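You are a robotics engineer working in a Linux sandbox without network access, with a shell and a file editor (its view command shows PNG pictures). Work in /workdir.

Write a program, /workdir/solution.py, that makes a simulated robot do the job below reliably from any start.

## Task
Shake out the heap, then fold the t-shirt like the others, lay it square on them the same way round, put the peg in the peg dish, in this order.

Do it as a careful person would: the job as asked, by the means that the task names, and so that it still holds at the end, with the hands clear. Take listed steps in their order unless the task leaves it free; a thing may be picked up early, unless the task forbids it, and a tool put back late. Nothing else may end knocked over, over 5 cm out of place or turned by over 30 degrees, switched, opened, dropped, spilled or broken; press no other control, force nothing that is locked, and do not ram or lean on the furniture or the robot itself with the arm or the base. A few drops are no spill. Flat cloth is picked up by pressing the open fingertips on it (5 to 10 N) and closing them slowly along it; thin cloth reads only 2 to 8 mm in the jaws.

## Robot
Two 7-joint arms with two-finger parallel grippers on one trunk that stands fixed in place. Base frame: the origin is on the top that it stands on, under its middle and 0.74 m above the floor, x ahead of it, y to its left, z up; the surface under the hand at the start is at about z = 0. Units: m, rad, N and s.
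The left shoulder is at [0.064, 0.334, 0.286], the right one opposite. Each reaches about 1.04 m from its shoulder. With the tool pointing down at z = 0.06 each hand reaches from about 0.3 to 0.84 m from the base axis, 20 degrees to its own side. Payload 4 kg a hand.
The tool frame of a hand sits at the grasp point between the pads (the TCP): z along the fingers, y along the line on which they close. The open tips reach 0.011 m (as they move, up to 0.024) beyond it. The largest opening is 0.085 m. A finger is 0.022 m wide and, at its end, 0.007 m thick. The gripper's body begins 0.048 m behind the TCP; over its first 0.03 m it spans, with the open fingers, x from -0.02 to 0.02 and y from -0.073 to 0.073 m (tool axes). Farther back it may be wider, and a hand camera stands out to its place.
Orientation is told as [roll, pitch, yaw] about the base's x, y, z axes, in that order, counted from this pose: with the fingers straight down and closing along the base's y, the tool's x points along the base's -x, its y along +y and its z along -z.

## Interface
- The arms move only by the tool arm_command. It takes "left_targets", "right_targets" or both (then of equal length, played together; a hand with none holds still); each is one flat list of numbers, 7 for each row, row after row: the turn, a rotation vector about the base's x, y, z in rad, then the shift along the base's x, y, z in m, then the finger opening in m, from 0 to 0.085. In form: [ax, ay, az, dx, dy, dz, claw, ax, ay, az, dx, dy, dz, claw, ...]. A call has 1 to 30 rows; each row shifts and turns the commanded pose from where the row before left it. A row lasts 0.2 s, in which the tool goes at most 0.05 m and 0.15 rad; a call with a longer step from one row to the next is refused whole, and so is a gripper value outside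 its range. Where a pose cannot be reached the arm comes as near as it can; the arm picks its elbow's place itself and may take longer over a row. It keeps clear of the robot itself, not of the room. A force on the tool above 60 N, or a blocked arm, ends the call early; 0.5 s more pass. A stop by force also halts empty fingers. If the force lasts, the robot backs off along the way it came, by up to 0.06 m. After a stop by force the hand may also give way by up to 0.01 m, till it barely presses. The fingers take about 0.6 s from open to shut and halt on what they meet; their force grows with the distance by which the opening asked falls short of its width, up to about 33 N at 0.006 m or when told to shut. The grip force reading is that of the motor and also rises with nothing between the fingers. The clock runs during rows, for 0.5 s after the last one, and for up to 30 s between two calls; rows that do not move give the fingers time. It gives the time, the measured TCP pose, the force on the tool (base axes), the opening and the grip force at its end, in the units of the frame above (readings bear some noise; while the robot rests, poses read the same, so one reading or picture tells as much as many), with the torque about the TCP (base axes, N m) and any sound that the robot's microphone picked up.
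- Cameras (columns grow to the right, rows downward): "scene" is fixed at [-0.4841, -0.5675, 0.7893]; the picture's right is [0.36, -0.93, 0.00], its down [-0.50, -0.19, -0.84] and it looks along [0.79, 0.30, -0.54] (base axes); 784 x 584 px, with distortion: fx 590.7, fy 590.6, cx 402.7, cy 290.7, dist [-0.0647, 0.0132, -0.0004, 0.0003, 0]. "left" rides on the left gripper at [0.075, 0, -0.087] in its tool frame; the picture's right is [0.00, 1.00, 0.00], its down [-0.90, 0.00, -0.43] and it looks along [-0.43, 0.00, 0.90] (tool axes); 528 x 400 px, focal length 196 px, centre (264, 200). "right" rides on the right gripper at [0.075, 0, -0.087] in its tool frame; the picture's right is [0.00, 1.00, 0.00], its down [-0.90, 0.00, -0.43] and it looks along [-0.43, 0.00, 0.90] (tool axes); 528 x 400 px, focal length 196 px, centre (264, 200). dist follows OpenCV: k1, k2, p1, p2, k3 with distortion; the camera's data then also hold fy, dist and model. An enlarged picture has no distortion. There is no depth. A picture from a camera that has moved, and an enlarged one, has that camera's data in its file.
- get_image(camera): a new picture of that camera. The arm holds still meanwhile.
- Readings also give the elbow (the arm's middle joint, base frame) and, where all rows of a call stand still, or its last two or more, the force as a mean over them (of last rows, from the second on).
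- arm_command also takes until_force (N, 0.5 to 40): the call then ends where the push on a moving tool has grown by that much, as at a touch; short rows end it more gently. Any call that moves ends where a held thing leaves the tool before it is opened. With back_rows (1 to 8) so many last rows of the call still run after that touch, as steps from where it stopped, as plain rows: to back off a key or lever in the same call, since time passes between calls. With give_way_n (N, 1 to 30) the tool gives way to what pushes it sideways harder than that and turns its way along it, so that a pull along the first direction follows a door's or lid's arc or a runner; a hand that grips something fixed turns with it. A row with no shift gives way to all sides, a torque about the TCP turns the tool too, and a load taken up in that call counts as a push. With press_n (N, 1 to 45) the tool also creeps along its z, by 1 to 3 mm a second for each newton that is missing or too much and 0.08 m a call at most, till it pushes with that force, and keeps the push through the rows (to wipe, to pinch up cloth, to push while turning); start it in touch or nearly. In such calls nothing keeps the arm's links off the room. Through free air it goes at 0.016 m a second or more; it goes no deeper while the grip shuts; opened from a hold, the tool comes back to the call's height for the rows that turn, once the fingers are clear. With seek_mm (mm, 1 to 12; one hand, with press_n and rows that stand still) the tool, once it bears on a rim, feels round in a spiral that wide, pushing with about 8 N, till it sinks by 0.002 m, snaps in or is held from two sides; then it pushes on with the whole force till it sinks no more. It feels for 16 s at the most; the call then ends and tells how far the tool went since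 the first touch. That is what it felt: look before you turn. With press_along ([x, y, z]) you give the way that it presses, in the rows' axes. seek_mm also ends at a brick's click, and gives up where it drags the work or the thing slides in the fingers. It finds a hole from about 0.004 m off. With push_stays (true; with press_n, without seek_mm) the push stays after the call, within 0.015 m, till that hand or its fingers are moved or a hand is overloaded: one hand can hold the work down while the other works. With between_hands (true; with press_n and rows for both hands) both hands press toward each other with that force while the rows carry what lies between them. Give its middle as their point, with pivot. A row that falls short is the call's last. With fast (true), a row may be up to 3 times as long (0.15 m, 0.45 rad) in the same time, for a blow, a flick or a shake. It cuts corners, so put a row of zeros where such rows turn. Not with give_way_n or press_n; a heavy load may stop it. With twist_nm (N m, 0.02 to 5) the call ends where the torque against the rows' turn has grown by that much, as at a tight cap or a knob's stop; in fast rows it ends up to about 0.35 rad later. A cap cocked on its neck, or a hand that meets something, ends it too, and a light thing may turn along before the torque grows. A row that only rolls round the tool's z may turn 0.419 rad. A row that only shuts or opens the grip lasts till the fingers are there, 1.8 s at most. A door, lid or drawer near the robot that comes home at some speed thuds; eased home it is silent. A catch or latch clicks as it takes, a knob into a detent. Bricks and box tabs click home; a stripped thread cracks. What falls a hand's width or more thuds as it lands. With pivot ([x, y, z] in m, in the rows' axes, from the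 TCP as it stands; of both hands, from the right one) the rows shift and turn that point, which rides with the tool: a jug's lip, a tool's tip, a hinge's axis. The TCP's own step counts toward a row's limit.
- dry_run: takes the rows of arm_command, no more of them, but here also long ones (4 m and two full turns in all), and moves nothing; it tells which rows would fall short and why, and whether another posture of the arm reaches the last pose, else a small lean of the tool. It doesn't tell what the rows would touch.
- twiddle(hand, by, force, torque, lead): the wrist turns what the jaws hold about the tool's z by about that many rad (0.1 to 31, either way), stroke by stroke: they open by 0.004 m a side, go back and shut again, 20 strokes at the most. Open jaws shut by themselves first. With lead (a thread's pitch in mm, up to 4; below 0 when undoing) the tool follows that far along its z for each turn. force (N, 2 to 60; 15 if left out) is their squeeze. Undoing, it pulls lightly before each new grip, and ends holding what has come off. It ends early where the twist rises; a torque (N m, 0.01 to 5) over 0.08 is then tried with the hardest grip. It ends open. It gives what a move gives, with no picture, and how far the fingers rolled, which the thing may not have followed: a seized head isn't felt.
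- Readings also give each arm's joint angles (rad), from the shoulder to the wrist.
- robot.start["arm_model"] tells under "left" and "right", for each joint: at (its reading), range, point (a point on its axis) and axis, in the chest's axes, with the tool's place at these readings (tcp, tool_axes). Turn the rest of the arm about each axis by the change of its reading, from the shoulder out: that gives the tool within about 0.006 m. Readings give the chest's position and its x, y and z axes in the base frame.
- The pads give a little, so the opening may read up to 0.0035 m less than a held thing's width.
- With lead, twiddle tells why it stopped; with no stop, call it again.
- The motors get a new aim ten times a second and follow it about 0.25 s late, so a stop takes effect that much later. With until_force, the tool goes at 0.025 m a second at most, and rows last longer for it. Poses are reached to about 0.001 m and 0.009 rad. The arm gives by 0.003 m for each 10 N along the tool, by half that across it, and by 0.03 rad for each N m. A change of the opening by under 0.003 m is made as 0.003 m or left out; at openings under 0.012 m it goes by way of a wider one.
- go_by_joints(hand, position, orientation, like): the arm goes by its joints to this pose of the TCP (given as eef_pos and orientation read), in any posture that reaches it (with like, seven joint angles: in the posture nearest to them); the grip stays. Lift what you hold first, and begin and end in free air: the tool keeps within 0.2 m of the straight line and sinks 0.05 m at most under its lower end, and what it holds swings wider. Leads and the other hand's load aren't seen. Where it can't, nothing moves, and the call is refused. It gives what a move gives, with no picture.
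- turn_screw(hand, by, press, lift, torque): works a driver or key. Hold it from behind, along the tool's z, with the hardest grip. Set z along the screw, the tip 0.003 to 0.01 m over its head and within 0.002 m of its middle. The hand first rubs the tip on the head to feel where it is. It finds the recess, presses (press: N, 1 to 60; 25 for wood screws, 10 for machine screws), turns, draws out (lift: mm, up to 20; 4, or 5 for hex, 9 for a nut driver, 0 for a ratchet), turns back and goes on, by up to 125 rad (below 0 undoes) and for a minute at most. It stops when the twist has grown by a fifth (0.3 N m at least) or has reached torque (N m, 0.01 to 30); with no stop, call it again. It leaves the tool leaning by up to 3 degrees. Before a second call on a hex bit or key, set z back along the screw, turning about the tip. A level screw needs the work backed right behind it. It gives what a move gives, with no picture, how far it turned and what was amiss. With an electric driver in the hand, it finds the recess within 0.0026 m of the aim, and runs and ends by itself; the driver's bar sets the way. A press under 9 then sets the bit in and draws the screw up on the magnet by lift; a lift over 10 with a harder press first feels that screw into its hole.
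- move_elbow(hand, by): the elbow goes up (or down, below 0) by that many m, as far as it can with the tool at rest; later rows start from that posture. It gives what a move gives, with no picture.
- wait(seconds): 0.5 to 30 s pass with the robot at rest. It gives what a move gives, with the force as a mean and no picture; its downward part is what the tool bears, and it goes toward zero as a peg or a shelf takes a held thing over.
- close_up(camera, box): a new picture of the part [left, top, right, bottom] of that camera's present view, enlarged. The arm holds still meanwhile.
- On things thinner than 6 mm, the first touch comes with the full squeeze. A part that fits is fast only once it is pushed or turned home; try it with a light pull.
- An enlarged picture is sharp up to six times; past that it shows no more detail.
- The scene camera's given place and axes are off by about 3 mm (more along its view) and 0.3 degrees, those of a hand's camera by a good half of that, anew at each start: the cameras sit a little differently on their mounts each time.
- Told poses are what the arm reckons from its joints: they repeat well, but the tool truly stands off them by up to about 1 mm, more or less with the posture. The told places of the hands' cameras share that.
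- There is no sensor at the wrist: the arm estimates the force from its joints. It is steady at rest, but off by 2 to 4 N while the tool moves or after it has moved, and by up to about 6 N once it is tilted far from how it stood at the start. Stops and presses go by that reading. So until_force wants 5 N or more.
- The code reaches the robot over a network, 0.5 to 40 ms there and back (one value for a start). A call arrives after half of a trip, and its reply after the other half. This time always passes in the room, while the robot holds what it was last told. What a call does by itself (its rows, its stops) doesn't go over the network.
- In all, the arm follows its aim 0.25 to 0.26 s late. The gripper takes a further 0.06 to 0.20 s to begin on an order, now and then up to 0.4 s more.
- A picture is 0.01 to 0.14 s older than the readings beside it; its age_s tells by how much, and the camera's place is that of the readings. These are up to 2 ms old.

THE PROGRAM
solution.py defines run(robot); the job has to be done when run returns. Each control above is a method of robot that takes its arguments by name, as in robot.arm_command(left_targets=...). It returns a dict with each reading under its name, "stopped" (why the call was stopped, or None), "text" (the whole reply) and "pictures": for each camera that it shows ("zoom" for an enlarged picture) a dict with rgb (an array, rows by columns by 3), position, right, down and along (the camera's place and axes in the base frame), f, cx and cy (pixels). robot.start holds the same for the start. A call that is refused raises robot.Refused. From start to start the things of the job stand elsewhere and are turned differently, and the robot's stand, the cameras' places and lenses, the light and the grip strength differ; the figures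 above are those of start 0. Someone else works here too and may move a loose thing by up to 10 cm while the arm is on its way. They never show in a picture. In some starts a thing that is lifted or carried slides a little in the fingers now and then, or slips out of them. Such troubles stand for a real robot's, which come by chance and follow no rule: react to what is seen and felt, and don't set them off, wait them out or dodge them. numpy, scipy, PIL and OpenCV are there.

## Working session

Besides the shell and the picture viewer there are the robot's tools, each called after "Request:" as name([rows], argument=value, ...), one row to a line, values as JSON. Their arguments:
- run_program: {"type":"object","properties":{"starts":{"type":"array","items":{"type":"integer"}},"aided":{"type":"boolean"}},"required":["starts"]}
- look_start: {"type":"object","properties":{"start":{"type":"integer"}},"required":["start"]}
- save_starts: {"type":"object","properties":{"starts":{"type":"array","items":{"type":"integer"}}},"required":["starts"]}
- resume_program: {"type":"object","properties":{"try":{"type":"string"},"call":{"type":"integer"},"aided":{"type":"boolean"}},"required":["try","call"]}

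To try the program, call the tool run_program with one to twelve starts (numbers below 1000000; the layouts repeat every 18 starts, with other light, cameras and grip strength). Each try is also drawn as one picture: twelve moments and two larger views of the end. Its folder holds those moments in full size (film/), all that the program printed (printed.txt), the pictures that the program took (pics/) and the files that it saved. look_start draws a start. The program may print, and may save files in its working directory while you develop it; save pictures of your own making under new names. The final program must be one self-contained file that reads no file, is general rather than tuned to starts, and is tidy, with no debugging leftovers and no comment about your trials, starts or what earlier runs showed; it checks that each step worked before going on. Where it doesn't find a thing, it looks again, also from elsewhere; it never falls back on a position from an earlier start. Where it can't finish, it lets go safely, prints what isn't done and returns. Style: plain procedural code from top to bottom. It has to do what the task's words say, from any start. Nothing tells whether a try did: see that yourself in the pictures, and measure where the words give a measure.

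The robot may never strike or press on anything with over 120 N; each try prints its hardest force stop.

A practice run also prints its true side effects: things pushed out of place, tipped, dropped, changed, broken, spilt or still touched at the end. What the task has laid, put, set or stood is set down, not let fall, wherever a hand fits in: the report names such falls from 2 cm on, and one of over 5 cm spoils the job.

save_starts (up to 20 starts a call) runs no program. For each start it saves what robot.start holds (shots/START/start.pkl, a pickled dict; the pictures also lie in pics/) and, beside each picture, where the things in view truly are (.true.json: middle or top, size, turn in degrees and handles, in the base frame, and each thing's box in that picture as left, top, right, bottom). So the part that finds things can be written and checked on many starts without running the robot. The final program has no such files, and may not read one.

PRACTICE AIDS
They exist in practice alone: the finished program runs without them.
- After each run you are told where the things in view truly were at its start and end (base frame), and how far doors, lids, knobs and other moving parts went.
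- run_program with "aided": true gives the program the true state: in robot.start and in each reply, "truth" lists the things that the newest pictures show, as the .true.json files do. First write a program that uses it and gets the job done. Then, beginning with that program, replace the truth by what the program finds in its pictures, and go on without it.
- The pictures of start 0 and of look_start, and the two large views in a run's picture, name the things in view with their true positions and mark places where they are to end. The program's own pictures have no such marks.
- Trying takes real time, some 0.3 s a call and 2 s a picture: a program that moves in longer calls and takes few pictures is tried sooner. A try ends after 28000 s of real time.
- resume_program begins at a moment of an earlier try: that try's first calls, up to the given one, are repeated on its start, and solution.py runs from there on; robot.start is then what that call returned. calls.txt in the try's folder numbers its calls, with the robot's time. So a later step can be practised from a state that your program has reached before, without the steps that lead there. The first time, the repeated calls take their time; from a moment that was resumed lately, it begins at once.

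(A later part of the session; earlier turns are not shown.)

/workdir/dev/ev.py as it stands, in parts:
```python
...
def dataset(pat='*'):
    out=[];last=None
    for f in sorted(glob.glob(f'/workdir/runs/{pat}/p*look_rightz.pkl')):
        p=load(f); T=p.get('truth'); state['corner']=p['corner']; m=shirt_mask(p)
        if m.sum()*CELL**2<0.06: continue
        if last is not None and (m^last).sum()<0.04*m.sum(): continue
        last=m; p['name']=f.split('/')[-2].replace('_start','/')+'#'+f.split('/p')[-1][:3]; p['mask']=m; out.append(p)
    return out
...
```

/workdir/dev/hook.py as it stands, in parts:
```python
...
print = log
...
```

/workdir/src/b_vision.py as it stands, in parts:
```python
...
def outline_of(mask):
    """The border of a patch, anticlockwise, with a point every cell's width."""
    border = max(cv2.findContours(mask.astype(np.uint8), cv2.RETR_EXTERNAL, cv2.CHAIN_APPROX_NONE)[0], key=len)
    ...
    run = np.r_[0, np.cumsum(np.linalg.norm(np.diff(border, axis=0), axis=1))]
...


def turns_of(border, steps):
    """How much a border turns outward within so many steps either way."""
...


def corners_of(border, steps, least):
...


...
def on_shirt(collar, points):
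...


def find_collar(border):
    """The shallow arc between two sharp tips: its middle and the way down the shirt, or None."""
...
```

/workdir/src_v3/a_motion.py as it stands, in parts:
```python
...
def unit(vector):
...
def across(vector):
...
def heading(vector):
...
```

```bash
cd /workdir; cat > dev/e9.py <<'EOF'
exec(open('/workdir/dev/ev.py').read())
D=dataset()
p=[p for p in D if p['name']=='010/23#040'][0]; b=outline_of(p['mask']); c=find_collar(b)
tip=np.argmin(np.linalg.norm(on_shirt(c,b)-[0,-0.072],axis=1)); print([(k,*on_shirt(c,np.roll(b,-tip,0)[k]).round(3)) for k in (-36,-24,-12,-6,0,6,10,14,20,45,70,100,130,150,160,170)])
rows=[]
for p in D:
  for side in (1,-1):
    b=(outline_of(p['mask'])*[1,side])[::side]; T=p.get('truth')
    if not T: continue
    N=np.array(T['neck'][:2])*[1,side]
    sharp,wide=turns_of(b,6),turns_of(b,22)
    for tip in corners_of(b,6,0.5):
        w=np.roll(b,-tip,0)-b[tip]; along=unit(w[65]-w[14]); crooked=np.abs((w[14:65]-w[14])@across(along)).max()
        loc=lambda v: np.array([v@along,v@across(along)])
        n=loc(N-b[tip]); true=np.linalg.norm(n-[-0.063,0.035])<0.035
        for k in corners_of(b,12,0.8):
            r=loc(b[k]-b[tip]); L=np.linalg.norm(r); a=heading(r)
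            if 0.56<L<0.8 and 0.5<a<1.4 and crooked<0.012 and wide[tip]<1.7:
                rows.append((true,f"{p['name']} {side:2d} sh={sharp[tip]:.2f} wd={wide[tip]:.2f} cr={crooked:.3f} kink={-loc(w[14])[1]:.3f} b10={heading(-loc(w[-10])):.2f} b30={heading(-loc(w[-30])):.2f} L={L:.2f} a={a:.2f} al={heading(along):.2f}"))
for t in (True,False):
    print(t,sum(r[0]==t for r in rows)); print('\n'.join(r[1] for r in rows if r[0]==t and (not t or r[1][:3]=='026' or '#024' in r[1])))
EOF
python dev/e9.py | sed 's/np.float64//g'
```

```text
[(-36, (0.018), (-0.004)), (-24, (0.017), (-0.028)), (-12, (0.01), (-0.051)), (-6, (0.004), (-0.062)), (0, (0.001), (-0.072)), (6, (0.009), (-0.081)), (10, (0.012), (-0.088)), (14, (0.015), (-0.096)), (20, (0.018), (-0.107)), (45, (0.035), (-0.154)), (70, (0.047), (-0.203)), (100, (0.075), (-0.256)), (130, (0.106), (-0.307)), (150, (0.131), (-0.338)), (160, (0.146), (-0.351)), (170, (0.164), (-0.36))]
True 62
010/20#024  1 sh=1.31 wd=0.60 cr=0.002 kink=-0.009 b10=-0.95 b30=-0.08 L=0.68 a=0.94 al=-2.19
010/23#024  1 sh=1.34 wd=1.00 cr=0.001 kink=-0.009 b10=-0.96 b30=-0.66 L=0.70 a=0.96 al=-2.20
010/25#024  1 sh=1.26 wd=0.93 cr=0.002 kink=-0.007 b10=-0.88 b30=-0.70 L=0.68 a=0.95 al=-2.12
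010/27#024  1 sh=1.07 wd=0.71 cr=0.002 kink=-0.005 b10=-0.46 b30=-0.63 L=0.61 a=0.63 al=-1.57
026/36#024  1 sh=1.17 wd=0.92 cr=0.001 kink=-0.006 b10=-0.89 b30=-0.70 L=0.67 a=1.02 al=-2.24
026/36#032  1 sh=1.02 wd=0.89 cr=0.001 kink=-0.005 b10=-0.84 b30=-0.73 L=0.70 a=1.04 al=-2.79
026/36#045  1 sh=1.31 wd=0.98 cr=0.001 kink=-0.007 b10=-0.99 b30=-0.72 L=0.66 a=0.87 al=-2.13
026/36#045  1 sh=1.31 wd=0.98 cr=0.001 kink=-0.007 b10=-0.99 b30=-0.72 L=0.63 a=0.92 al=-2.13
026/36#066  1 sh=1.24 wd=0.92 cr=0.000 kink=-0.006 b10=-0.88 b30=-0.69 L=0.64 a=0.85 al=-2.03
026/36#066  1 sh=1.24 wd=0.92 cr=0.000 kink=-0.006 b10=-0.88 b30=-0.69 L=0.64 a=0.90 al=-2.03
026/36#087  1 sh=1.04 wd=0.83 cr=0.001 kink=-0.005 b10=-0.86 b30=-0.70 L=0.65 a=0.92 al=-2.02
026/38#024  1 sh=1.23 wd=0.91 cr=0.001 kink=-0.009 b10=-0.76 b30=-0.61 L=0.66 a=1.00 al=-2.20
026/38#032  1 sh=1.11 wd=0.90 cr=0.002 kink=-0.006 b10=-0.84 b30=-0.70 L=0.68 a=1.11 al=-2.81
026/38#058  1 sh=1.26 wd=0.72 cr=0.002 kink=-0.003 b10=-1.08 b30=-0.42 L=0.62 a=0.92 al=-1.96
026/38#058  1 sh=1.26 wd=0.72 cr=0.002 kink=-0.003 b10=-1.08 b30=-0.42 L=0.63 a=0.98 al=-1.96
026/38#079  1 sh=1.37 wd=1.00 cr=0.007 kink=0.003 b10=-1.33 b30=-1.01 L=0.61 a=0.76 al=-1.71
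026/39#024 -1 sh=0.98 wd=0.88 cr=0.004 kink=0.003 b10=-1.05 b30=-0.95 L=0.69 a=0.54 al=-1.54
026/40#024  1 sh=1.26 wd=0.96 cr=0.001 kink=-0.008 b10=-0.91 b30=-0.69 L=0.68 a=0.92 al=-2.11
026/40#032  1 sh=1.33 wd=1.16 cr=0.002 kink=-0.007 b10=-1.09 b30=-0.88 L=0.70 a=1.01 al=-2.77
026/43#024  1 sh=1.29 wd=0.97 cr=0.001 kink=-0.007 b10=-0.92 b30=-0.72 L=0.65 a=0.84 al=-1.97
026/43#032 -1 sh=0.90 wd=0.38 cr=0.003 kink=-0.000 b10=-0.78 b30=-0.25 L=0.63 a=1.17 al=0.14
026/43#052  1 sh=1.34 wd=0.98 cr=0.001 kink=-0.005 b10=-0.95 b30=-0.75 L=0.66 a=0.82 al=-2.00
026/43#052  1 sh=1.34 wd=0.98 cr=0.001 kink=-0.005 b10=-0.95 b30=-0.75 L=0.66 a=0.90 al=-2.00
026/44#037  1 sh=1.03 wd=0.40 cr=0.003 kink=-0.007 b10=-0.61 b30=-0.27 L=0.62 a=0.90 al=-1.96
026/44#077  1 sh=1.20 wd=0.83 cr=0.000 kink=-0.004 b10=-0.88 b30=-0.65 L=0.63 a=0.85 al=-1.97
026/45#026 -1 sh=1.25 wd=0.96 cr=0.011 kink=-0.000 b10=-1.11 b30=-0.98 L=0.70 a=0.60 al=-1.55
026/45#040 -1 sh=1.40 wd=1.04 cr=0.005 kink=-0.002 b10=-1.34 b30=-0.92 L=0.68 a=0.69 al=-1.68
026/45#054 -1 sh=1.31 wd=1.01 cr=0.002 kink=-0.006 b10=-0.94 b30=-0.83 L=0.69 a=0.85 al=-1.85
026/45#068 -1 sh=1.31 wd=1.00 cr=0.003 kink=-0.010 b10=-0.91 b30=-0.64 L=0.59 a=0.81 al=-1.78
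026/45#082 -1 sh=1.28 wd=1.14 cr=0.011 kink=-0.006 b10=-0.98 b30=-0.80 L=0.69 a=0.86 al=-1.90
026/45#082 -1 sh=0.54 wd=0.19 cr=0.002 kink=-0.012 b10=0.29 b30=-0.10 L=0.66 a=1.04 al=-2.04
026/46#024 -1 sh=1.00 wd=0.71 cr=0.001 kink=-0.003 b10=-0.68 b30=-0.61 L=0.69 a=0.84 al=-1.84
026/47#024  1 sh=1.36 wd=0.98 cr=0.001 kink=-0.008 b10=-0.92 b30=-0.73 L=0.65 a=0.90 al=-2.08
026/47#045  1 sh=1.32 wd=0.93 cr=0.001 kink=-0.008 b10=-0.94 b30=-0.71 L=0.66 a=0.96 al=-2.10
026/47#053  1 sh=1.36 wd=1.10 cr=0.001 kink=-0.005 b10=-1.10 b30=-0.92 L=0.69 a=0.97 al=-2.74
026/47#053 -1 sh=0.51 wd=0.60 cr=0.005 kink=0.004 b10=-0.75 b30=-0.66 L=0.70 a=1.31 al=0.67
026/47#053 -1 sh=0.51 wd=0.60 cr=0.005 kink=0.004 b10=-0.75 b30=-0.66 L=0.65 a=0.70 al=0.67
026/48#026 -1 sh=1.48 wd=0.99 cr=0.001 kink=-0.007 b10=-1.01 b30=-0.79 L=0.70 a=0.88 al=-2.03
026/48#039 -1 sh=1.27 wd=1.05 cr=0.003 kink=-0.004 b10=-1.11 b30=-0.91 L=0.58 a=0.58 al=-1.61
026/48#039 -1 sh=1.27 wd=1.05 cr=0.003 kink=-0.004 b10=-1.11 b30=-0.91 L=0.60 a=0.67 al=-1.61
026/48#076  1 sh=1.36 wd=0.94 cr=0.001 kink=0.006 b10=-1.25 b30=-1.01 L=0.62 a=0.56 al=-1.54
026/48#076  1 sh=1.36 wd=0.94 cr=0.001 kink=0.006 b10=-1.25 b30=-1.01 L=0.58 a=0.62 al=-1.54
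026/49#037  1 sh=1.21 wd=0.67 cr=0.001 kink=-0.002 b10=-0.78 b30=-0.57 L=0.59 a=0.90 al=-1.87
026/49#080  1 sh=0.57 wd=0.44 cr=0.005 kink=-0.016 b10=0.35 b30=-0.14 L=0.65 a=1.07 al=-2.38
026/50#040 -1 sh=1.18 wd=1.08 cr=0.003 kink=-0.005 b10=-1.10 b30=-0.77 L=0.61 a=0.64 al=-1.63
False 532
009/10#021  1 sh=1.02 wd=0.46 cr=0.003 kink=0.004 b10=-1.10 b30=-0.48 L=0.57 a=1.22 al=-2.22
009/10#021 -1 sh=1.22 wd=1.02 cr=0.008 kink=-0.013 b10=-0.76 b30=-0.59 L=0.74 a=1.12 al=-2.41
009/10#021 -1 sh=0.60 wd=0.97 cr=0.008 kink=-0.010 b10=-0.44 b30=-0.45 L=0.76 a=1.38 al=-2.87
009/10#029  1 sh=0.61 wd=0.25 cr=0.006 kink=-0.004 b10=-0.12 b30=-0.35 L=0.67 a=0.77 al=1.55
009/10#029  1 sh=1.08 wd=1.41 cr=0.002 kink=0.000 b10=-1.29 b30=-1.46 L=0.67 a=0.66 al=-1.61
009/10#029  1 sh=1.05 wd=0.76 cr=0.006 kink=0.019 b10=-1.62 b30=-1.34 L=0.62 a=1.02 al=-0.11
009/10#029  1 sh=1.05 wd=0.76 cr=0.006 kink=0.019 b10=-1.62 b30=-1.34 L=0.59 a=1.06 al=-0.11
009/10#029  1 sh=1.06 wd=1.07 cr=0.001 kink=-0.001 b10=-1.07 b30=-1.20 L=0.63 a=1.03 al=-0.08
009/10#029  1 sh=1.06 wd=1.07 cr=0.001 kink=-0.001 b10=-1.07 b30=-1.20 L=0.60 a=1.08 al=-0.08
009/10#029 -1 sh=1.06 wd=1.07 cr=0.004 kink=0.011 b10=-1.33 b30=-1.35 L=0.60 a=0.73 al=-1.73
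009/10#029 -1 sh=1.06 wd=1.07 cr=0.004 kink=0.011 b10=-1.33 b30=-1.35 L=0.63 a=0.78 al=-1.73
009/10#029 -1 sh=1.05 wd=0.76 cr=0.004 kink=-0.008 b10=-0.62 b30=-0.83 L=0.59 a=0.80 al=-1.75
009/10#029 -1 sh=1.05 wd=0.76 cr=0.004 kink=-0.008 b10=-0.62 b30=-0.83 L=0.62 a=0.85 al=-1.75
009/10#029 -1 sh=1.08 wd=1.41 cr=0.003 kink=0.005 b10=-1.58 b30=-1.61 L=0.67 a=0.88 al=0.07
009/10#029 -1 sh=0.66 wd=1.69 cr=0.005 kink=0.025 b10=-1.96 b30=-2.73 L=0.61 a=0.98 al=1.17
009/10#029 -1 sh=0.66 wd=1.69 cr=0.005 kink=0.025 b10=-1.96 b30=-2.73 L=0.60 a=1.04 al=1.17
009/10#029 -1 sh=1.14 wd=1.28 cr=0.005 kink=0.005 b10=-1.19 b30=-1.79 L=0.63 a=0.94 al=1.24
009/10#029 -1 sh=1.14 wd=1.28 cr=0.005 kink=0.005 b10=-1.19 b30=-1.79 L=0.62 a=1.00 al=1.24
009/12#021  1 sh=0.95 wd=0.83 cr=0.011 kink=-0.009 b10=-0.47 b30=-0.59 L=0.59 a=0.91 al=-1.76
009/12#021 -1 sh=1.14 wd=0.96 cr=0.007 kink=-0.011 b10=-0.73 b30=-0.59 L=0.74 a=1.16 al=-2.34
009/12#021 -1 sh=0.65 wd=0.19 cr=0.004 kink=0.001 b10=-0.49 b30=-0.30 L=0.57 a=0.88 al=-2.94
009/12#029  1 sh=1.58 wd=1.59 cr=0.010 kink=-0.013 b10=-1.24 b30=-1.31 L=0.65 a=0.94 al=-2.26
009/3#021  1 sh=0.59 wd=1.06 cr=0.006 kink=0.027 b10=-2.35 b30=-2.37 L=0.72 a=0.77 al=-2.33
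009/3#021  1 sh=1.18 wd=0.83 cr=0.007 kink=0.009 b10=-1.60 b30=-0.89 L=0.60 a=0.80 al=-1.67
009/3#021 -1 sh=1.02 wd=0.91 cr=0.007 kink=-0.009 b10=-0.73 b30=-0.57 L=0.75 a=1.12 al=-2.34
009/3#021 -1 sh=0.59 wd=1.06 cr=0.002 kink=0.002 b10=-0.63 b30=-1.51 L=0.69 a=0.54 al=1.61
009/3#021 -1 sh=1.22 wd=1.50 cr=0.003 kink=0.008 b10=-1.67 b30=-1.83 L=0.60 a=0.80 al=-3.07
009/3#021 -1 sh=1.22 wd=1.50 cr=0.003 kink=0.008 b10=-1.67 b30=-1.83 L=0.60 a=0.89 al=-3.07
009/3#029 -1 sh=0.88 wd=1.45 cr=0.002 kink=0.014 b10=-1.77 b30=-1.95 L=0.69 a=0.88 al=0.20
009/3#029 -1 sh=0.90 wd=0.98 cr=0.009 kink=0.001 b10=-1.16 b30=-0.81 L=0.65 a=1.00 al=0.30
009/6#021  1 sh=0.71 wd=1.30 cr=0.002 kink=0.003 b10=-1.13 b30=-1.45 L=0.76 a=0.92 al=0.10
009/6#021 -1 sh=0.71 wd=1.30 cr=0.002 kink=0.008 b10=-1.44 b30=-1.53 L=0.76 a=0.65 al=-1.67
010/20#024  1 sh=0.98 wd=1.52 cr=0.002 kink=-0.015 b10=-0.36 b30=-1.25 L=0.62 a=0.98 al=3.14
010/20#024 -1 sh=0.92 wd=1.16 cr=0.004 kink=0.006 b10=-1.28 b30=-1.39 L=0.76 a=1.36 al=-0.03
010/20#024 -1 sh=0.98 wd=1.52 cr=0.004 kink=0.018 b10=-2.54 b30=-1.86 L=0.62 a=0.55 al=1.61
010/20#032  1 sh=1.39 wd=1.64 cr=0.003 kink=-0.004 b10=-1.45 b30=-1.55 L=0.73 a=0.96 al=0.09
010/20#032  1 sh=1.39 wd=1.64 cr=0.003 kink=-0.004 b10=-1.45 b30=-1.55 L=0.73 a=1.11 al=0.09
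010/20#032  1 sh=1.39 wd=1.64 cr=0.003 kink=-0.004 b10=-1.45 b30=-1.55 L=0.69 a=1.30 al=0.09
010/20#032  1 sh=1.14 wd=1.40 cr=0.003 kink=0.007 b10=-1.56 b30=-1.69 L=0.70 a=0.69 al=1.67
010/20#032  1 sh=1.14 wd=1.40 cr=0.003 kink=0.007 b10=-1.56 b30=-1.69 L=0.56 a=0.75 al=1.67
010/20#032  1 sh=1.38 wd=1.24 cr=0.011 kink=-0.016 b10=-0.85 b30=-0.69 L=0.73 a=1.19 al=-3.14
010/20#032 -1 sh=0.84 wd=1.19 cr=0.002 kink=0.011 b10=-1.46 b30=-1.52 L=0.70 a=1.35 al=-0.57
010/20#032 -1 sh=1.18 wd=0.95 cr=0.011 kink=-0.015 b10=-0.62 b30=-0.41 L=0.69 a=1.27 al=-0.00
010/20#032 -1 sh=1.14 wd=1.40 cr=0.004 kink=0.003 b10=-1.37 b30=-1.50 L=0.56 a=0.72 al=3.14
010/20#032 -1 sh=1.14 wd=1.40 cr=0.004 kink=0.003 b10=-1.37 b30=-1.50 L=0.70 a=0.78 al=3.14
010/20#032 -1 sh=1.14 wd=1.40 cr=0.004 kink=0.003 b10=-1.37 b30=-1.50 L=0.69 a=1.27 al=3.14
010/20#032 -1 sh=1.39 wd=1.64 cr=0.002 kink=0.002 b10=-1.76 b30=-1.69 L=0.73 a=0.60 al=-1.65
010/20#045  1 sh=0.87 wd=-0.12 cr=0.011 kink=-0.020 b10=0.26 b30=0.59 L=0.56 a=0.78 al=-2.72
010/20#045  1 sh=0.87 wd=-0.12 cr=0.011 kink=-0.020 b10=0.26 b30=0.59 L=0.58 a=0.85 al=-2.72
010/20#045  1 sh=0.61 wd=0.98 cr=0.007 kink=0.015 b10=-1.25 b30=-1.49 L=0.63 a=1.27 al=-0.13
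010/20#045  1 sh=0.61 wd=0.98 cr=0.007 kink=0.015 b10=-1.25 b30=-1.49 L=0.61 a=1.33 al=-0.13
010/20#064 -1 sh=0.62 wd=1.45 cr=0.006 kink=0.027 b10=-2.55 b30=-2.29 L=0.60 a=0.52 al=1.61
010/23#032  1 sh=1.01 wd=1.42 cr=0.002 kink=-0.004 b10=-1.12 b30=-1.40 L=0.75 a=0.99 al=0.07
010/23#032  1 sh=1.01 wd=1.42 cr=0.002 kink=-0.004 b10=-1.12 b30=-1.40 L=0.73 a=1.12 al=0.07
010/23#032  1 sh=1.01 wd=1.42 cr=0.002 kink=-0.004 b10=-1.12 b30=-1.40 L=0.70 a=1.31 al=0.07
010/23#032  1 sh=1.23 wd=1.34 cr=0.001 kink=0.005 b10=-1.49 b30=-1.51 L=0.71 a=0.76 al=1.60
010/23#032  1 sh=1.23 wd=1.34 cr=0.001 kink=0.005 b10=-1.49 b30=-1.51 L=0.57 a=0.83 al=1.60
010/23#032  1 sh=1.01 wd=0.88 cr=0.008 kink=-0.017 b10=-0.24 b30=-0.33 L=0.73 a=1.29 al=3.05
010/23#032 -1 sh=0.83 wd=1.17 cr=0.002 kink=0.012 b10=-1.47 b30=-1.52 L=0.71 a=1.31 al=-0.53
010/23#032 -1 sh=1.17 wd=0.91 cr=0.008 kink=-0.013 b10=-0.67 b30=-0.43 L=0.69 a=1.24 al=0.03
010/23#032 -1 sh=1.23 wd=1.34 cr=0.001 kink=0.002 b10=-1.35 b30=-1.43 L=0.57 a=0.77 al=3.08
010/23#032 -1 sh=1.23 wd=1.34 cr=0.001 kink=0.002 b10=-1.35 b30=-1.43 L=0.71 a=0.84 al=3.08
010/23#032 -1 sh=1.23 wd=1.34 cr=0.001 kink=0.002 b10=-1.35 b30=-1.43 L=0.69 a=1.33 al=3.08
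010/23#032 -1 sh=1.01 wd=1.42 cr=0.001 kink=0.007 b10=-1.65 b30=-1.55 L=0.73 a=0.51 al=-1.70
010/23#032 -1 sh=1.01 wd=1.42 cr=0.001 kink=0.007 b10=-1.65 b30=-1.55 L=0.75 a=0.64 al=-1.70
010/23#040  1 sh=1.27 wd=1.44 cr=0.002 kink=-0.002 b10=-1.34 b30=-1.46 L=0.75 a=1.09 al=0.00
010/23#040  1 sh=1.27 wd=1.44 cr=0.002 kink=-0.002 b10=-1.34 b30=-1.46 L=0.74 a=1.18 al=0.00
010/23#040  1 sh=1.27 wd=1.44 cr=0.002 kink=-0.002 b10=-1.34 b30=-1.46 L=0.70 a=1.37 al=0.00
010/23#040  1 sh=1.14 wd=1.51 cr=0.002 kink=0.004 b10=-1.33 b30=-1.59 L=0.69 a=0.77 al=1.59
010/23#040  1 sh=1.14 wd=1.51 cr=0.002 kink=0.004 b10=-1.33 b30=-1.59 L=0.57 a=0.82 al=1.59
010/23#040  1 sh=1.17 wd=1.06 cr=0.009 kink=-0.015 b10=-0.55 b30=-0.40 L=0.74 a=1.19 al=3.13
010/23#040 -1 sh=1.16 wd=0.83 cr=0.010 kink=-0.012 b10=-0.63 b30=-0.42 L=0.70 a=1.32 al=-0.05
010/23#040 -1 sh=1.14 wd=1.51 cr=0.004 kink=0.002 b10=-1.46 b30=-1.49 L=0.57 a=0.75 al=3.12
010/23#040 -1 sh=1.14 wd=1.51 cr=0.004 kink=0.002 b10=-1.46 b30=-1.49 L=0.69 a=0.81 al=3.12
010/23#040 -1 sh=1.14 wd=1.51 cr=0.004 kink=0.002 b10=-1.46 b30=-1.49 L=0.70 a=1.29 al=3.12
010/23#040 -1 sh=1.27 wd=1.44 cr=0.001 kink=0.003 b10=-1.59 b30=-1.50 L=0.75 a=0.54 al=-1.63
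010/23#048  1 sh=0.74 wd=1.09 cr=0.007 kink=0.018 b10=-1.38 b30=-1.57 L=0.71 a=1.03 al=-2.96
010/23#048  1 sh=1.10 wd=1.06 cr=0.008 kink=-0.012 b10=-0.59 b30=-0.87 L=0.72 a=1.23 al=-3.12
010/23#048  1 sh=1.17 wd=1.60 cr=0.003 kink=0.001 b10=-1.45 b30=-1.65 L=0.72 a=1.24 al=0.02
010/23#048 -1 sh=1.10 wd=0.87 cr=0.008 kink=-0.012 b10=-0.62 b30=-0.46 L=0.72 a=1.27 al=-0.01
010/23#048 -1 sh=1.10 wd=1.06 cr=0.007 kink=0.022 b10=-1.89 b30=-1.72 L=0.72 a=0.50 al=1.38
010/23#048 -1 sh=1.44 wd=1.56 cr=0.008 kink=0.001 b10=-1.63 b30=-1.66 L=0.72 a=1.19 al=-3.06
010/23#048 -1 sh=1.44 wd=1.56 cr=0.008 kink=0.001 b10=-1.63 b30=-1.66 L=0.70 a=1.39 al=-3.06
010/23#048 -1 sh=0.63 wd=0.36 cr=0.003 kink=-0.009 b10=-0.12 b30=-0.06 L=0.71 a=1.34 al=-3.12
010/23#056  1 sh=1.50 wd=1.42 cr=0.003 kink=0.003 b10=-1.60 b30=-1.50 L=0.64 a=0.73 al=1.65
010/23#056  1 sh=1.07 wd=0.80 cr=0.008 kink=-0.014 b10=-0.53 b30=-0.52 L=0.74 a=1.18 al=-3.01
010/23#056  1 sh=1.45 wd=1.47 cr=0.002 kink=-0.001 b10=-1.49 b30=-1.49 L=0.75 a=1.06 al=0.18
010/23#056  1 sh=1.45 wd=1.47 cr=0.002 kink=-0.001 b10=-1.49 b30=-1.49 L=0.74 a=1.13 al=0.18
010/23#056  1 sh=1.45 wd=1.47 cr=0.002 kink=-0.001 b10=-1.49 b30=-1.49 L=0.70 a=1.32 al=0.18
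010/23#056 -1 sh=1.45 wd=1.47 cr=0.002 kink=0.000 b10=-1.56 b30=-1.51 L=0.75 a=0.56 al=-1.80
010/23#056 -1 sh=1.50 wd=1.42 cr=0.002 kink=-0.004 b10=-1.31 b30=-1.34 L=0.64 a=0.98 al=2.92
010/23#064  1 sh=1.20 wd=1.54 cr=0.003 kink=0.005 b10=-1.65 b30=-1.72 L=0.68 a=0.73 al=1.61
010/23#064  1 sh=1.20 wd=1.54 cr=0.003 kink=0.005 b10=-1.65 b30=-1.72 L=0.57 a=0.78 al=1.61
010/23#064  1 sh=1.41 wd=0.97 cr=0.008 kink=-0.014 b10=-0.83 b30=-0.65 L=0.75 a=1.10 al=-3.09
010/23#064  1 sh=1.52 wd=1.47 cr=0.002 kink=-0.001 b10=-1.43 b30=-1.48 L=0.74 a=1.08 al=0.00
010/23#064  1 sh=1.52 wd=1.47 cr=0.002 kink=-0.001 b10=-1.43 b30=-1.48 L=0.75 a=1.15 al=0.00
010/23#064  1 sh=1.52 wd=1.47 cr=0.002 kink=-0.001 b10=-1.43 b30=-1.48 L=0.69 a=1.33 al=0.00
010/23#064 -1 sh=1.52 wd=1.47 cr=0.001 kink=0.002 b10=-1.58 b30=-1.51 L=0.74 a=0.53 al=-1.61
010/23#064 -1 sh=1.06 wd=0.75 cr=0.008 kink=-0.013 b10=-0.42 b30=-0.37 L=0.70 a=1.35 al=-0.07
010/23#064 -1 sh=0.71 wd=0.73 cr=0.005 kink=0.010 b10=-1.36 b30=-1.30 L=0.74 a=0.51 al=1.54
010/23#064 -1 sh=1.20 wd=1.54 cr=0.004 kink=-0.001 b10=-1.41 b30=-1.56 L=0.57 a=0.69 al=-3.08
010/23#064 -1 sh=1.20 wd=1.54 cr=0.004 kink=-0.001 b10=-1.41 b30=-1.56 L=0.68 a=0.74 al=-3.08
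010/23#064 -1 sh=1.20 wd=1.54 cr=0.004 kink=-0.001 b10=-1.41 b30=-1.56 L=0.70 a=1.23 al=-3.08
010/23#072  1 sh=1.22 wd=1.43 cr=0.002 kink=0.007 b10=-1.53 b30=-1.61 L=0.69 a=0.71 al=1.61
010/23#072  1 sh=0.66 wd=1.10 cr=0.012 kink=0.016 b10=-1.59 b30=-1.62 L=0.75 a=0.98 al=-3.04
010/23#072  1 sh=1.09 wd=0.79 cr=0.008 kink=-0.014 b10=-0.45 b30=-0.56 L=0.75 a=1.18 al=3.11
010/23#072  1 sh=1.29 wd=1.42 cr=0.002 kink=-0.000 b10=-1.41 b30=-1.48 L=0.75 a=1.08 al=0.00
010/23#072  1 sh=1.29 wd=1.42 cr=0.002 kink=-0.000 b10=-1.41 b30=-1.48 L=0.75 a=1.15 al=0.00
010/23#072  1 sh=1.29 wd=1.42 cr=0.002 kink=-0.000 b10=-1.41 b30=-1.48 L=0.70 a=1.34 al=0.00
010/23#072 -1 sh=1.29 wd=1.42 cr=0.001 kink=0.003 b10=-1.54 b30=-1.50 L=0.75 a=0.52 al=-1.61
010/23#072 -1 sh=1.17 wd=0.95 cr=0.008 kink=-0.013 b10=-0.71 b30=-0.49 L=0.71 a=1.29 al=0.01
010/23#072 -1 sh=1.22 wd=1.43 cr=0.003 kink=0.003 b10=-1.35 b30=-1.50 L=0.69 a=0.79 al=-3.12
< truncated lines 161-420 >
....99 wd=0.76 cr=0.012 kink=0.003 b10=-1.36 b30=-1.07 L=0.73 a=0.65 al=-2.16
026/44#024  1 sh=0.78 wd=0.83 cr=0.008 kink=-0.020 b10=-0.07 b30=-0.06 L=0.66 a=0.87 al=-2.27
026/44#037  1 sh=1.30 wd=1.61 cr=0.004 kink=0.010 b10=-1.76 b30=-1.94 L=0.77 a=1.10 al=-2.71
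026/44#037  1 sh=1.30 wd=1.61 cr=0.004 kink=0.010 b10=-1.76 b30=-1.94 L=0.69 a=0.51 al=-2.71
026/44#037  1 sh=1.30 wd=1.61 cr=0.004 kink=0.010 b10=-1.76 b30=-1.94 L=0.64 a=0.67 al=-2.71
026/44#037  1 sh=1.00 wd=0.78 cr=0.002 kink=-0.007 b10=-0.67 b30=-0.55 L=0.69 a=0.88 al=-2.11
026/44#037 -1 sh=1.05 wd=1.34 cr=0.010 kink=0.026 b10=3.11 b30=-2.71 L=0.74 a=0.89 al=-2.43
026/44#045  1 sh=0.91 wd=0.74 cr=0.006 kink=-0.008 b10=-0.61 b30=-0.45 L=0.58 a=0.51 al=-1.98
026/44#045 -1 sh=1.24 wd=1.51 cr=0.001 kink=0.007 b10=-1.69 b30=-1.65 L=0.70 a=0.55 al=-1.72
026/44#058  1 sh=1.20 wd=0.71 cr=0.005 kink=-0.026 b10=0.80 b30=0.71 L=0.62 a=0.94 al=-2.14
026/44#058 -1 sh=0.98 wd=1.03 cr=0.004 kink=0.012 b10=-1.32 b30=-1.39 L=0.74 a=1.37 al=-0.12
026/44#077  1 sh=1.18 wd=0.90 cr=0.007 kink=-0.010 b10=-0.72 b30=-0.56 L=0.70 a=0.97 al=-2.30
026/44#077  1 sh=1.18 wd=1.40 cr=0.004 kink=0.001 b10=-1.33 b30=-1.38 L=0.65 a=1.21 al=-0.25
026/44#077  1 sh=1.18 wd=1.40 cr=0.004 kink=0.001 b10=-1.33 b30=-1.38 L=0.61 a=1.29 al=-0.25
026/44#077 -1 sh=1.52 wd=1.70 cr=0.011 kink=0.024 b10=-2.82 b30=-2.68 L=0.75 a=0.62 al=-2.26
026/44#077 -1 sh=1.52 wd=1.70 cr=0.011 kink=0.024 b10=-2.82 b30=-2.68 L=0.76 a=0.70 al=-2.26
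026/45#026  1 sh=1.27 wd=1.59 cr=0.004 kink=-0.002 b10=-1.42 b30=-1.60 L=0.63 a=0.75 al=-1.69
026/45#026 -1 sh=1.17 wd=0.97 cr=0.008 kink=-0.010 b10=-0.79 b30=-0.61 L=0.75 a=1.14 al=-2.28
026/45#040  1 sh=0.86 wd=1.22 cr=0.002 kink=0.009 b10=-1.54 b30=-1.43 L=0.57 a=0.59 al=1.46
026/45#040  1 sh=0.86 wd=1.22 cr=0.002 kink=0.009 b10=-1.54 b30=-1.43 L=0.59 a=0.76 al=1.46
026/45#040  1 sh=1.37 wd=1.41 cr=0.003 kink=-0.005 b10=-1.28 b30=-1.30 L=0.59 a=0.61 al=-1.54
026/45#040 -1 sh=0.80 wd=0.71 cr=0.007 kink=-0.011 b10=-0.56 b30=-0.29 L=0.72 a=1.18 al=-2.36
026/45#040 -1 sh=0.86 wd=1.22 cr=0.009 kink=-0.005 b10=-1.01 b30=-1.26 L=0.59 a=0.97 al=3.10
026/45#040 -1 sh=0.86 wd=1.22 cr=0.009 kink=-0.005 b10=-1.01 b30=-1.26 L=0.57 a=1.13 al=3.10
026/45#054  1 sh=0.70 wd=0.83 cr=0.003 kink=0.001 b10=-0.84 b30=-0.92 L=0.58 a=0.76 al=1.49
026/45#054  1 sh=1.44 wd=1.35 cr=0.004 kink=-0.000 b10=-1.51 b30=-1.28 L=0.57 a=0.51 al=-1.58
026/45#054  1 sh=1.44 wd=1.35 cr=0.004 kink=-0.000 b10=-1.51 b30=-1.28 L=0.58 a=0.69 al=-1.58
026/45#054 -1 sh=0.70 wd=0.96 cr=0.002 kink=0.007 b10=-1.22 b30=-1.14 L=0.78 a=1.11 al=-2.54
026/45#068  1 sh=0.77 wd=1.02 cr=0.010 kink=0.009 b10=-1.26 b30=-1.27 L=0.74 a=0.76 al=0.69
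026/45#068  1 sh=0.77 wd=1.02 cr=0.010 kink=0.009 b10=-1.26 b30=-1.27 L=0.59 a=1.10 al=0.69
026/45#068  1 sh=0.77 wd=1.02 cr=0.010 kink=0.009 b10=-1.26 b30=-1.27 L=0.62 a=1.33 al=0.69
026/45#068  1 sh=0.64 wd=0.00 cr=0.004 kink=-0.010 b10=0.39 b30=-0.04 L=0.59 a=0.76 al=1.48
026/45#068  1 sh=0.91 wd=1.32 cr=0.003 kink=0.005 b10=-1.33 b30=-1.45 L=0.62 a=0.55 al=-1.49
026/45#068 -1 sh=0.81 wd=0.76 cr=0.010 kink=-0.012 b10=-0.45 b30=-0.32 L=0.65 a=1.02 al=-2.15
026/45#068 -1 sh=0.91 wd=1.32 cr=0.005 kink=0.006 b10=-1.30 b30=-1.55 L=0.62 a=0.99 al=-0.05
026/45#068 -1 sh=0.91 wd=1.32 cr=0.005 kink=0.006 b10=-1.30 b30=-1.55 L=0.62 a=1.17 al=-0.05
026/45#068 -1 sh=0.77 wd=1.02 cr=0.004 kink=0.003 b10=-0.99 b30=-1.16 L=0.59 a=0.67 al=-2.46
026/45#068 -1 sh=0.77 wd=1.02 cr=0.004 kink=0.003 b10=-0.99 b30=-1.16 L=0.74 a=1.01 al=-2.46
026/45#082 -1 sh=1.22 wd=0.96 cr=0.008 kink=-0.011 b10=-0.74 b30=-0.55 L=0.74 a=1.16 al=-2.39
026/45#082 -1 sh=1.04 wd=1.32 cr=0.003 kink=-0.000 b10=-1.19 b30=-1.37 L=0.59 a=1.27 al=-0.47
026/45#082 -1 sh=0.91 wd=0.64 cr=0.003 kink=-0.003 b10=-0.58 b30=-0.72 L=0.57 a=0.52 al=-2.76
026/45#082 -1 sh=0.91 wd=0.64 cr=0.003 kink=-0.003 b10=-0.58 b30=-0.72 L=0.76 a=1.30 al=-2.76
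026/46#024  1 sh=1.11 wd=1.63 cr=0.004 kink=0.009 b10=-1.99 b30=-1.82 L=0.63 a=0.52 al=1.74
026/46#024  1 sh=0.97 wd=1.21 cr=0.002 kink=0.001 b10=-1.15 b30=-1.25 L=0.63 a=0.70 al=-1.57
026/46#024 -1 sh=1.21 wd=0.93 cr=0.007 kink=-0.010 b10=-0.79 b30=-0.57 L=0.75 a=1.12 al=-2.30
026/46#024 -1 sh=1.11 wd=1.63 cr=0.005 kink=-0.007 b10=-1.21 b30=-1.62 L=0.63 a=0.87 al=-3.13
026/46#024 -1 sh=1.11 wd=1.63 cr=0.005 kink=-0.007 b10=-1.21 b30=-1.62 L=0.60 a=1.03 al=-3.13
026/46#051  1 sh=1.06 wd=1.40 cr=0.010 kink=0.001 b10=-1.19 b30=-1.27 L=0.62 a=0.82 al=1.55
026/46#051  1 sh=1.06 wd=0.82 cr=0.012 kink=-0.026 b10=0.53 b30=0.58 L=0.57 a=1.38 al=-2.76
026/46#051  1 sh=1.06 wd=0.82 cr=0.012 kink=-0.026 b10=0.53 b30=0.58 L=0.64 a=0.73 al=-2.76
026/46#051  1 sh=1.06 wd=0.82 cr=0.012 kink=-0.026 b10=0.53 b30=0.58 L=0.58 a=1.25 al=-2.76
026/46#051  1 sh=0.92 wd=1.32 cr=0.002 kink=0.007 b10=-1.45 b30=-1.52 L=0.62 a=0.54 al=-1.31
026/46#051  1 sh=0.89 wd=1.38 cr=0.001 kink=0.007 b10=-1.38 b30=-1.51 L=0.75 a=0.86 al=0.20
026/46#051  1 sh=0.89 wd=1.38 cr=0.001 kink=0.007 b10=-1.38 b30=-1.51 L=0.64 a=0.90 al=0.20
026/46#051 -1 sh=0.89 wd=1.38 cr=0.002 kink=0.005 b10=-1.32 b30=-1.51 L=0.64 a=0.63 al=-1.73
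026/46#051 -1 sh=0.89 wd=1.38 cr=0.002 kink=0.005 b10=-1.32 b30=-1.51 L=0.75 a=0.67 al=-1.73
026/46#051 -1 sh=0.92 wd=1.32 cr=0.003 kink=0.002 b10=-1.21 b30=-1.38 L=0.58 a=1.18 al=-0.31
026/46#051 -1 sh=0.92 wd=1.32 cr=0.003 kink=0.002 b10=-1.21 b30=-1.38 L=0.62 a=1.08 al=-0.31
026/46#066 -1 sh=0.91 wd=1.64 cr=0.004 kink=0.022 b10=-1.90 b30=-2.43 L=0.71 a=0.63 al=-2.33
026/46#066 -1 sh=0.91 wd=1.64 cr=0.004 kink=0.022 b10=-1.90 b30=-2.43 L=0.74 a=0.67 al=-2.33
026/46#066 -1 sh=0.91 wd=1.64 cr=0.004 kink=0.022 b10=-1.90 b30=-2.43 L=0.76 a=0.77 al=-2.33
026/46#066 -1 sh=0.77 wd=1.15 cr=0.002 kink=0.003 b10=-0.91 b30=-1.54 L=0.71 a=0.65 al=-2.31
026/46#066 -1 sh=0.77 wd=1.15 cr=0.002 kink=0.003 b10=-0.91 b30=-1.54 L=0.74 a=0.69 al=-2.31
026/46#066 -1 sh=0.77 wd=1.15 cr=0.002 kink=0.003 b10=-0.91 b30=-1.54 L=0.76 a=0.79 al=-2.31
026/46#080  1 sh=0.64 wd=1.42 cr=0.002 kink=0.023 b10=-2.05 b30=-2.09 L=0.63 a=0.85 al=1.41
026/46#080  1 sh=1.22 wd=1.63 cr=0.005 kink=0.001 b10=-1.37 b30=-1.88 L=0.64 a=0.84 al=1.45
026/46#080  1 sh=0.58 wd=1.19 cr=0.003 kink=0.013 b10=-1.51 b30=-1.52 L=0.64 a=0.56 al=-1.43
026/46#080 -1 sh=0.58 wd=1.19 cr=0.002 kink=-0.001 b10=-0.84 b30=-1.22 L=0.64 a=1.10 al=-0.24
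026/47#024  1 sh=0.57 wd=-0.07 cr=0.008 kink=0.017 b10=-1.13 b30=-0.44 L=0.72 a=0.87 al=-2.35
026/47#024  1 sh=0.95 wd=0.54 cr=0.007 kink=-0.001 b10=-0.33 b30=-0.62 L=0.71 a=0.94 al=-2.36
026/47#024  1 sh=0.91 wd=0.28 cr=0.008 kink=-0.009 b10=-0.20 b30=-0.07 L=0.70 a=1.11 al=-2.50
026/47#024 -1 sh=1.10 wd=1.10 cr=0.002 kink=-0.013 b10=-0.70 b30=-0.77 L=0.60 a=0.63 al=-1.56
026/47#024 -1 sh=1.01 wd=1.69 cr=0.003 kink=0.014 b10=-1.86 b30=-2.11 L=0.60 a=0.60 al=1.61
026/47#024 -1 sh=0.65 wd=1.20 cr=0.003 kink=-0.003 b10=-0.55 b30=-1.44 L=0.59 a=0.65 al=1.59
026/47#032 -1 sh=1.34 wd=0.96 cr=0.009 kink=-0.012 b10=-0.72 b30=-0.49 L=0.70 a=1.30 al=-0.03
026/47#045  1 sh=1.38 wd=1.63 cr=0.003 kink=-0.003 b10=-1.56 b30=-1.68 L=0.60 a=0.76 al=-3.03
026/47#045  1 sh=1.18 wd=0.35 cr=0.010 kink=-0.012 b10=-0.62 b30=0.02 L=0.71 a=1.11 al=-2.44
026/47#045 -1 sh=0.62 wd=0.42 cr=0.001 kink=-0.010 b10=-0.08 b30=-0.33 L=0.63 a=0.58 al=-2.50
026/47#045 -1 sh=0.62 wd=0.42 cr=0.001 kink=-0.010 b10=-0.08 b30=-0.33 L=0.69 a=0.78 al=-2.50
026/47#045 -1 sh=0.62 wd=0.42 cr=0.001 kink=-0.010 b10=-0.08 b30=-0.33 L=0.71 a=0.83 al=-2.50
026/47#045 -1 sh=0.62 wd=0.42 cr=0.001 kink=-0.010 b10=-0.08 b30=-0.33 L=0.73 a=1.01 al=-2.50
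026/47#045 -1 sh=1.38 wd=1.63 cr=0.001 kink=0.004 b10=-1.88 b30=-1.77 L=0.60 a=0.64 al=1.63
026/47#045 -1 sh=1.20 wd=1.70 cr=0.012 kink=0.024 b10=-2.86 b30=-2.52 L=0.66 a=0.51 al=-2.52
026/47#045 -1 sh=1.20 wd=1.70 cr=0.012 kink=0.024 b10=-2.86 b30=-2.52 L=0.71 a=0.71 al=-2.52
026/47#045 -1 sh=1.20 wd=1.70 cr=0.012 kink=0.024 b10=-2.86 b30=-2.52 L=0.73 a=0.76 al=-2.52
026/47#045 -1 sh=1.20 wd=1.70 cr=0.012 kink=0.024 b10=-2.86 b30=-2.52 L=0.74 a=0.95 al=-2.52
026/47#053  1 sh=0.87 wd=1.17 cr=0.000 kink=0.002 b10=-1.18 b30=-1.23 L=0.75 a=0.52 al=-1.40
026/47#053  1 sh=1.37 wd=1.38 cr=0.002 kink=0.006 b10=-1.55 b30=-1.53 L=0.70 a=0.82 al=0.14
026/47#053  1 sh=1.37 wd=1.38 cr=0.002 kink=0.006 b10=-1.55 b30=-1.53 L=0.69 a=1.23 al=0.14
026/47#053 -1 sh=1.37 wd=1.38 cr=0.003 kink=0.002 b10=-1.43 b30=-1.53 L=0.70 a=0.72 al=-1.68
026/47#053 -1 sh=0.87 wd=1.17 cr=0.001 kink=0.002 b10=-1.14 b30=-1.24 L=0.75 a=1.33 al=-0.45
026/47#053 -1 sh=1.36 wd=1.10 cr=0.007 kink=-0.011 b10=-0.90 b30=-0.71 L=0.73 a=0.96 al=0.23
026/47#077  1 sh=0.77 wd=1.29 cr=0.010 kink=0.016 b10=-1.56 b30=-1.78 L=0.56 a=0.66 al=1.48
026/47#077  1 sh=0.56 wd=1.23 cr=0.006 kink=0.001 b10=-1.00 b30=-1.38 L=0.75 a=0.76 al=-2.27
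026/47#077  1 sh=0.56 wd=1.23 cr=0.006 kink=0.001 b10=-1.00 b30=-1.38 L=0.62 a=0.56 al=-2.27
026/47#077  1 sh=0.56 wd=1.23 cr=0.006 kink=0.001 b10=-1.00 b30=-1.38 L=0.72 a=0.59 al=-2.27
026/47#077 -1 sh=0.59 wd=0.92 cr=0.006 kink=0.021 b10=-1.80 b30=-1.66 L=0.74 a=1.14 al=-2.78
026/47#077 -1 sh=0.77 wd=1.29 cr=0.006 kink=0.011 b10=-1.18 b30=-1.56 L=0.56 a=0.51 al=-2.65
026/47#077 -1 sh=0.77 wd=1.29 cr=0.006 kink=0.011 b10=-1.18 b30=-1.56 L=0.75 a=1.03 al=-2.65
026/47#090  1 sh=1.08 wd=0.80 cr=0.003 kink=-0.006 b10=-0.86 b30=-0.53 L=0.65 a=1.03 al=-2.21
026/47#090 -1 sh=1.22 wd=1.19 cr=0.006 kink=0.001 b10=-1.37 b30=-1.44 L=0.70 a=0.66 al=-1.67
026/47#090 -1 sh=0.74 wd=0.39 cr=0.005 kink=-0.002 b10=-0.40 b30=-0.60 L=0.67 a=0.62 al=-1.59
026/47#090 -1 sh=1.12 wd=1.51 cr=0.006 kink=0.014 b10=-1.75 b30=-2.15 L=0.65 a=0.57 al=-2.54
026/47#090 -1 sh=1.12 wd=1.51 cr=0.006 kink=0.014 b10=-1.75 b30=-2.15 L=0.76 a=0.98 al=-2.54
026/48#026  1 sh=1.41 wd=1.40 cr=0.003 kink=0.008 b10=-1.76 b30=-1.58 L=0.58 a=0.57 al=1.73
026/48#026  1 sh=1.14 wd=1.22 cr=0.006 kink=0.007 b10=-1.52 b30=-1.31 L=0.58 a=0.60 al=-1.45
026/48#026 -1 sh=1.32 wd=0.96 cr=0.007 kink=-0.011 b10=-0.81 b30=-0.46 L=0.75 a=1.14 al=-2.48
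026/48#039  1 sh=0.85 wd=1.18 cr=0.006 kink=-0.013 b10=-0.49 b30=-1.11 L=0.64 a=0.66 al=1.51
026/48#039  1 sh=0.55 wd=0.65 cr=0.003 kink=0.024 b10=-1.19 b30=-1.71 L=0.74 a=0.64 al=-2.21
026/48#039  1 sh=0.55 wd=0.65 cr=0.003 kink=0.024 b10=-1.19 b30=-1.71 L=0.71 a=0.67 al=-2.21
026/48#039  1 sh=1.54 wd=1.19 cr=0.004 kink=0.000 b10=-1.28 b30=-1.10 L=0.75 a=0.70 al=-2.23
026/48#039  1 sh=1.54 wd=1.19 cr=0.004 kink=0.000 b10=-1.28 b30=-1.10 L=0.72 a=0.73 al=-2.23
026/48#039 -1 sh=1.09 wd=0.85 cr=0.006 kink=-0.012 b10=-0.57 b30=-0.38 L=0.64 a=1.06 al=-2.29
026/48#039 -1 sh=1.09 wd=0.85 cr=0.006 kink=-0.012 b10=-0.57 b30=-0.38 L=0.65 a=1.14 al=-2.29
026/48#039 -1 sh=1.28 wd=1.52 cr=0.010 kink=0.002 b10=-1.50 b30=-1.71 L=0.64 a=1.08 al=-0.11
026/48#039 -1 sh=1.28 wd=1.52 cr=0.010 kink=0.002 b10=-1.50 b30=-1.71 L=0.65 a=1.13 al=-0.11
026/48#039 -1 sh=0.55 wd=0.65 cr=0.005 kink=0.024 b10=-1.23 b30=-1.90 L=0.59 a=0.66 al=1.50
026/48#039 -1 sh=1.67 wd=1.48 cr=0.002 kink=0.003 b10=-1.82 b30=-1.46 L=0.60 a=0.64 al=1.55
026/48#039 -1 sh=0.62 wd=1.57 cr=0.007 kink=0.012 b10=-1.37 b30=-1.99 L=0.62 a=0.62 al=-2.56
026/48#039 -1 sh=0.62 wd=1.57 cr=0.007 kink=0.012 b10=-1.37 b30=-1.99 L=0.75 a=0.95 al=-2.56
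026/48#039 -1 sh=0.62 wd=1.57 cr=0.007 kink=0.012 b10=-1.37 b30=-1.99 L=0.74 a=1.02 al=-2.56
026/48#048  1 sh=0.80 wd=1.21 cr=0.008 kink=-0.020 b10=-0.35 b30=-0.64 L=0.58 a=0.68 al=-2.15
026/48#048  1 sh=1.34 wd=1.38 cr=0.003 kink=0.005 b10=-1.62 b30=-1.50 L=0.70 a=1.15 al=-0.12
026/48#048  1 sh=1.34 wd=1.38 cr=0.003 kink=0.005 b10=-1.62 b30=-1.50 L=0.63 a=1.21 al=-0.12
026/48#076  1 sh=1.19 wd=0.87 cr=0.008 kink=-0.010 b10=-0.70 b30=-0.50 L=0.68 a=1.02 al=-2.20
026/48#076  1 sh=1.19 wd=0.87 cr=0.008 kink=-0.010 b10=-0.70 b30=-0.50 L=0.64 a=1.06 al=-2.20
026/49#037  1 sh=0.88 wd=0.75 cr=0.006 kink=-0.010 b10=-0.47 b30=-0.41 L=0.66 a=1.00 al=-2.18
026/49#037  1 sh=1.24 wd=1.39 cr=0.011 kink=0.009 b10=-1.58 b30=-1.79 L=0.71 a=0.83 al=0.12
026/49#037 -1 sh=1.24 wd=1.39 cr=0.006 kink=0.004 b10=-1.47 b30=-1.55 L=0.71 a=0.55 al=-1.50
026/49#045  1 sh=1.27 wd=1.40 cr=0.005 kink=0.003 b10=-1.41 b30=-1.58 L=0.75 a=0.83 al=0.46
026/49#045  1 sh=1.04 wd=0.70 cr=0.007 kink=0.025 b10=-1.94 b30=-1.47 L=0.74 a=0.87 al=0.39
026/49#045 -1 sh=1.04 wd=0.70 cr=0.010 kink=-0.023 b10=0.09 b30=-0.30 L=0.74 a=1.30 al=-2.55
026/49#045 -1 sh=1.33 wd=1.20 cr=0.006 kink=0.003 b10=-1.50 b30=-1.07 L=0.71 a=0.56 al=-1.69
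026/49#058  1 sh=1.15 wd=1.32 cr=0.006 kink=0.011 b10=-1.68 b30=-1.73 L=0.74 a=1.30 al=-2.91
026/49#058  1 sh=1.15 wd=1.32 cr=0.006 kink=0.011 b10=-1.68 b30=-1.73 L=0.71 a=1.33 al=-2.91
026/49#058  1 sh=1.15 wd=1.32 cr=0.006 kink=0.011 b10=-1.68 b30=-1.73 L=0.66 a=0.76 al=-2.91
026/49#058  1 sh=1.21 wd=0.67 cr=0.004 kink=-0.013 b10=-0.27 b30=-0.63 L=0.65 a=0.95 al=-3.04
026/49#058 -1 sh=1.15 wd=1.32 cr=0.002 kink=0.002 b10=-1.37 b30=-1.68 L=0.66 a=0.59 al=1.55
026/49#058 -1 sh=0.92 wd=1.00 cr=0.005 kink=0.016 b10=-1.53 b30=-1.81 L=0.73 a=0.70 al=-2.59
026/49#058 -1 sh=0.92 wd=1.00 cr=0.005 kink=0.016 b10=-1.53 b30=-1.81 L=0.74 a=1.01 al=-2.59
026/49#058 -1 sh=0.92 wd=1.00 cr=0.005 kink=0.016 b10=-1.53 b30=-1.81 L=0.74 a=1.06 al=-2.59
026/49#066  1 sh=1.06 wd=1.33 cr=0.005 kink=-0.018 b10=-0.35 b30=-1.18 L=0.62 a=1.16 al=-2.70
026/49#066  1 sh=1.06 wd=1.33 cr=0.005 kink=-0.018 b10=-0.35 b30=-1.18 L=0.69 a=0.66 al=-2.70
026/49#066  1 sh=0.54 wd=0.52 cr=0.005 kink=0.005 b10=-0.86 b30=-0.91 L=0.72 a=1.11 al=0.02
026/49#066 -1 sh=1.01 wd=1.48 cr=0.003 kink=0.007 b10=-1.67 b30=-1.60 L=0.56 a=1.34 al=2.98
026/49#080  1 sh=0.66 wd=1.28 cr=0.006 kink=0.018 b10=-1.70 b30=-1.90 L=0.71 a=1.00 al=-2.60
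026/49#080 -1 sh=0.66 wd=1.28 cr=0.006 kink=0.011 b10=-1.37 b30=-1.86 L=0.64 a=0.55 al=1.66
026/49#080 -1 sh=0.82 wd=1.50 cr=0.002 kink=0.017 b10=-1.45 b30=-2.09 L=0.68 a=0.79 al=-2.58
026/49#080 -1 sh=0.82 wd=1.50 cr=0.002 kink=0.017 b10=-1.45 b30=-2.09 L=0.74 a=1.06 al=-2.58
026/49#080 -1 sh=0.79 wd=0.89 cr=0.001 kink=-0.002 b10=-0.68 b30=-1.06 L=0.68 a=0.83 al=-2.57
026/49#080 -1 sh=0.79 wd=0.89 cr=0.001 kink=-0.002 b10=-0.68 b30=-1.06 L=0.74 a=1.09 al=-2.57
026/49#088  1 sh=1.03 wd=0.69 cr=0.011 kink=-0.019 b10=0.01 b30=-0.04 L=0.60 a=1.24 al=-2.72
026/49#088  1 sh=1.03 wd=0.69 cr=0.011 kink=-0.019 b10=0.01 b30=-0.04 L=0.68 a=0.73 al=-2.72
026/49#088  1 sh=1.18 wd=1.46 cr=0.003 kink=0.007 b10=-1.63 b30=-1.69 L=0.72 a=1.13 al=-0.04
026/49#088  1 sh=1.18 wd=1.46 cr=0.003 kink=0.007 b10=-1.63 b30=-1.69 L=0.57 a=1.32 al=-0.04
026/50#026  1 sh=1.03 wd=1.24 cr=0.002 kink=0.001 b10=-1.19 b30=-1.39 L=0.64 a=0.68 al=-1.62
026/50#026 -1 sh=1.13 wd=0.93 cr=0.007 kink=-0.009 b10=-0.78 b30=-0.62 L=0.75 a=1.11 al=-2.27
026/50#040  1 sh=0.51 wd=0.90 cr=0.002 kink=0.012 b10=-1.20 b30=-1.13 L=0.57 a=0.51 al=1.41
026/50#040  1 sh=0.51 wd=0.90 cr=0.002 kink=0.012 b10=-1.20 b30=-1.13 L=0.60 a=0.75 al=1.41
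026/50#040  1 sh=0.56 wd=0.82 cr=0.003 kink=-0.002 b10=-0.49 b30=-0.91 L=0.59 a=0.79 al=1.41
026/50#040 -1 sh=0.56 wd=0.82 cr=0.011 kink=0.018 b10=-1.41 b30=-1.28 L=0.59 a=1.05 al=3.03
```

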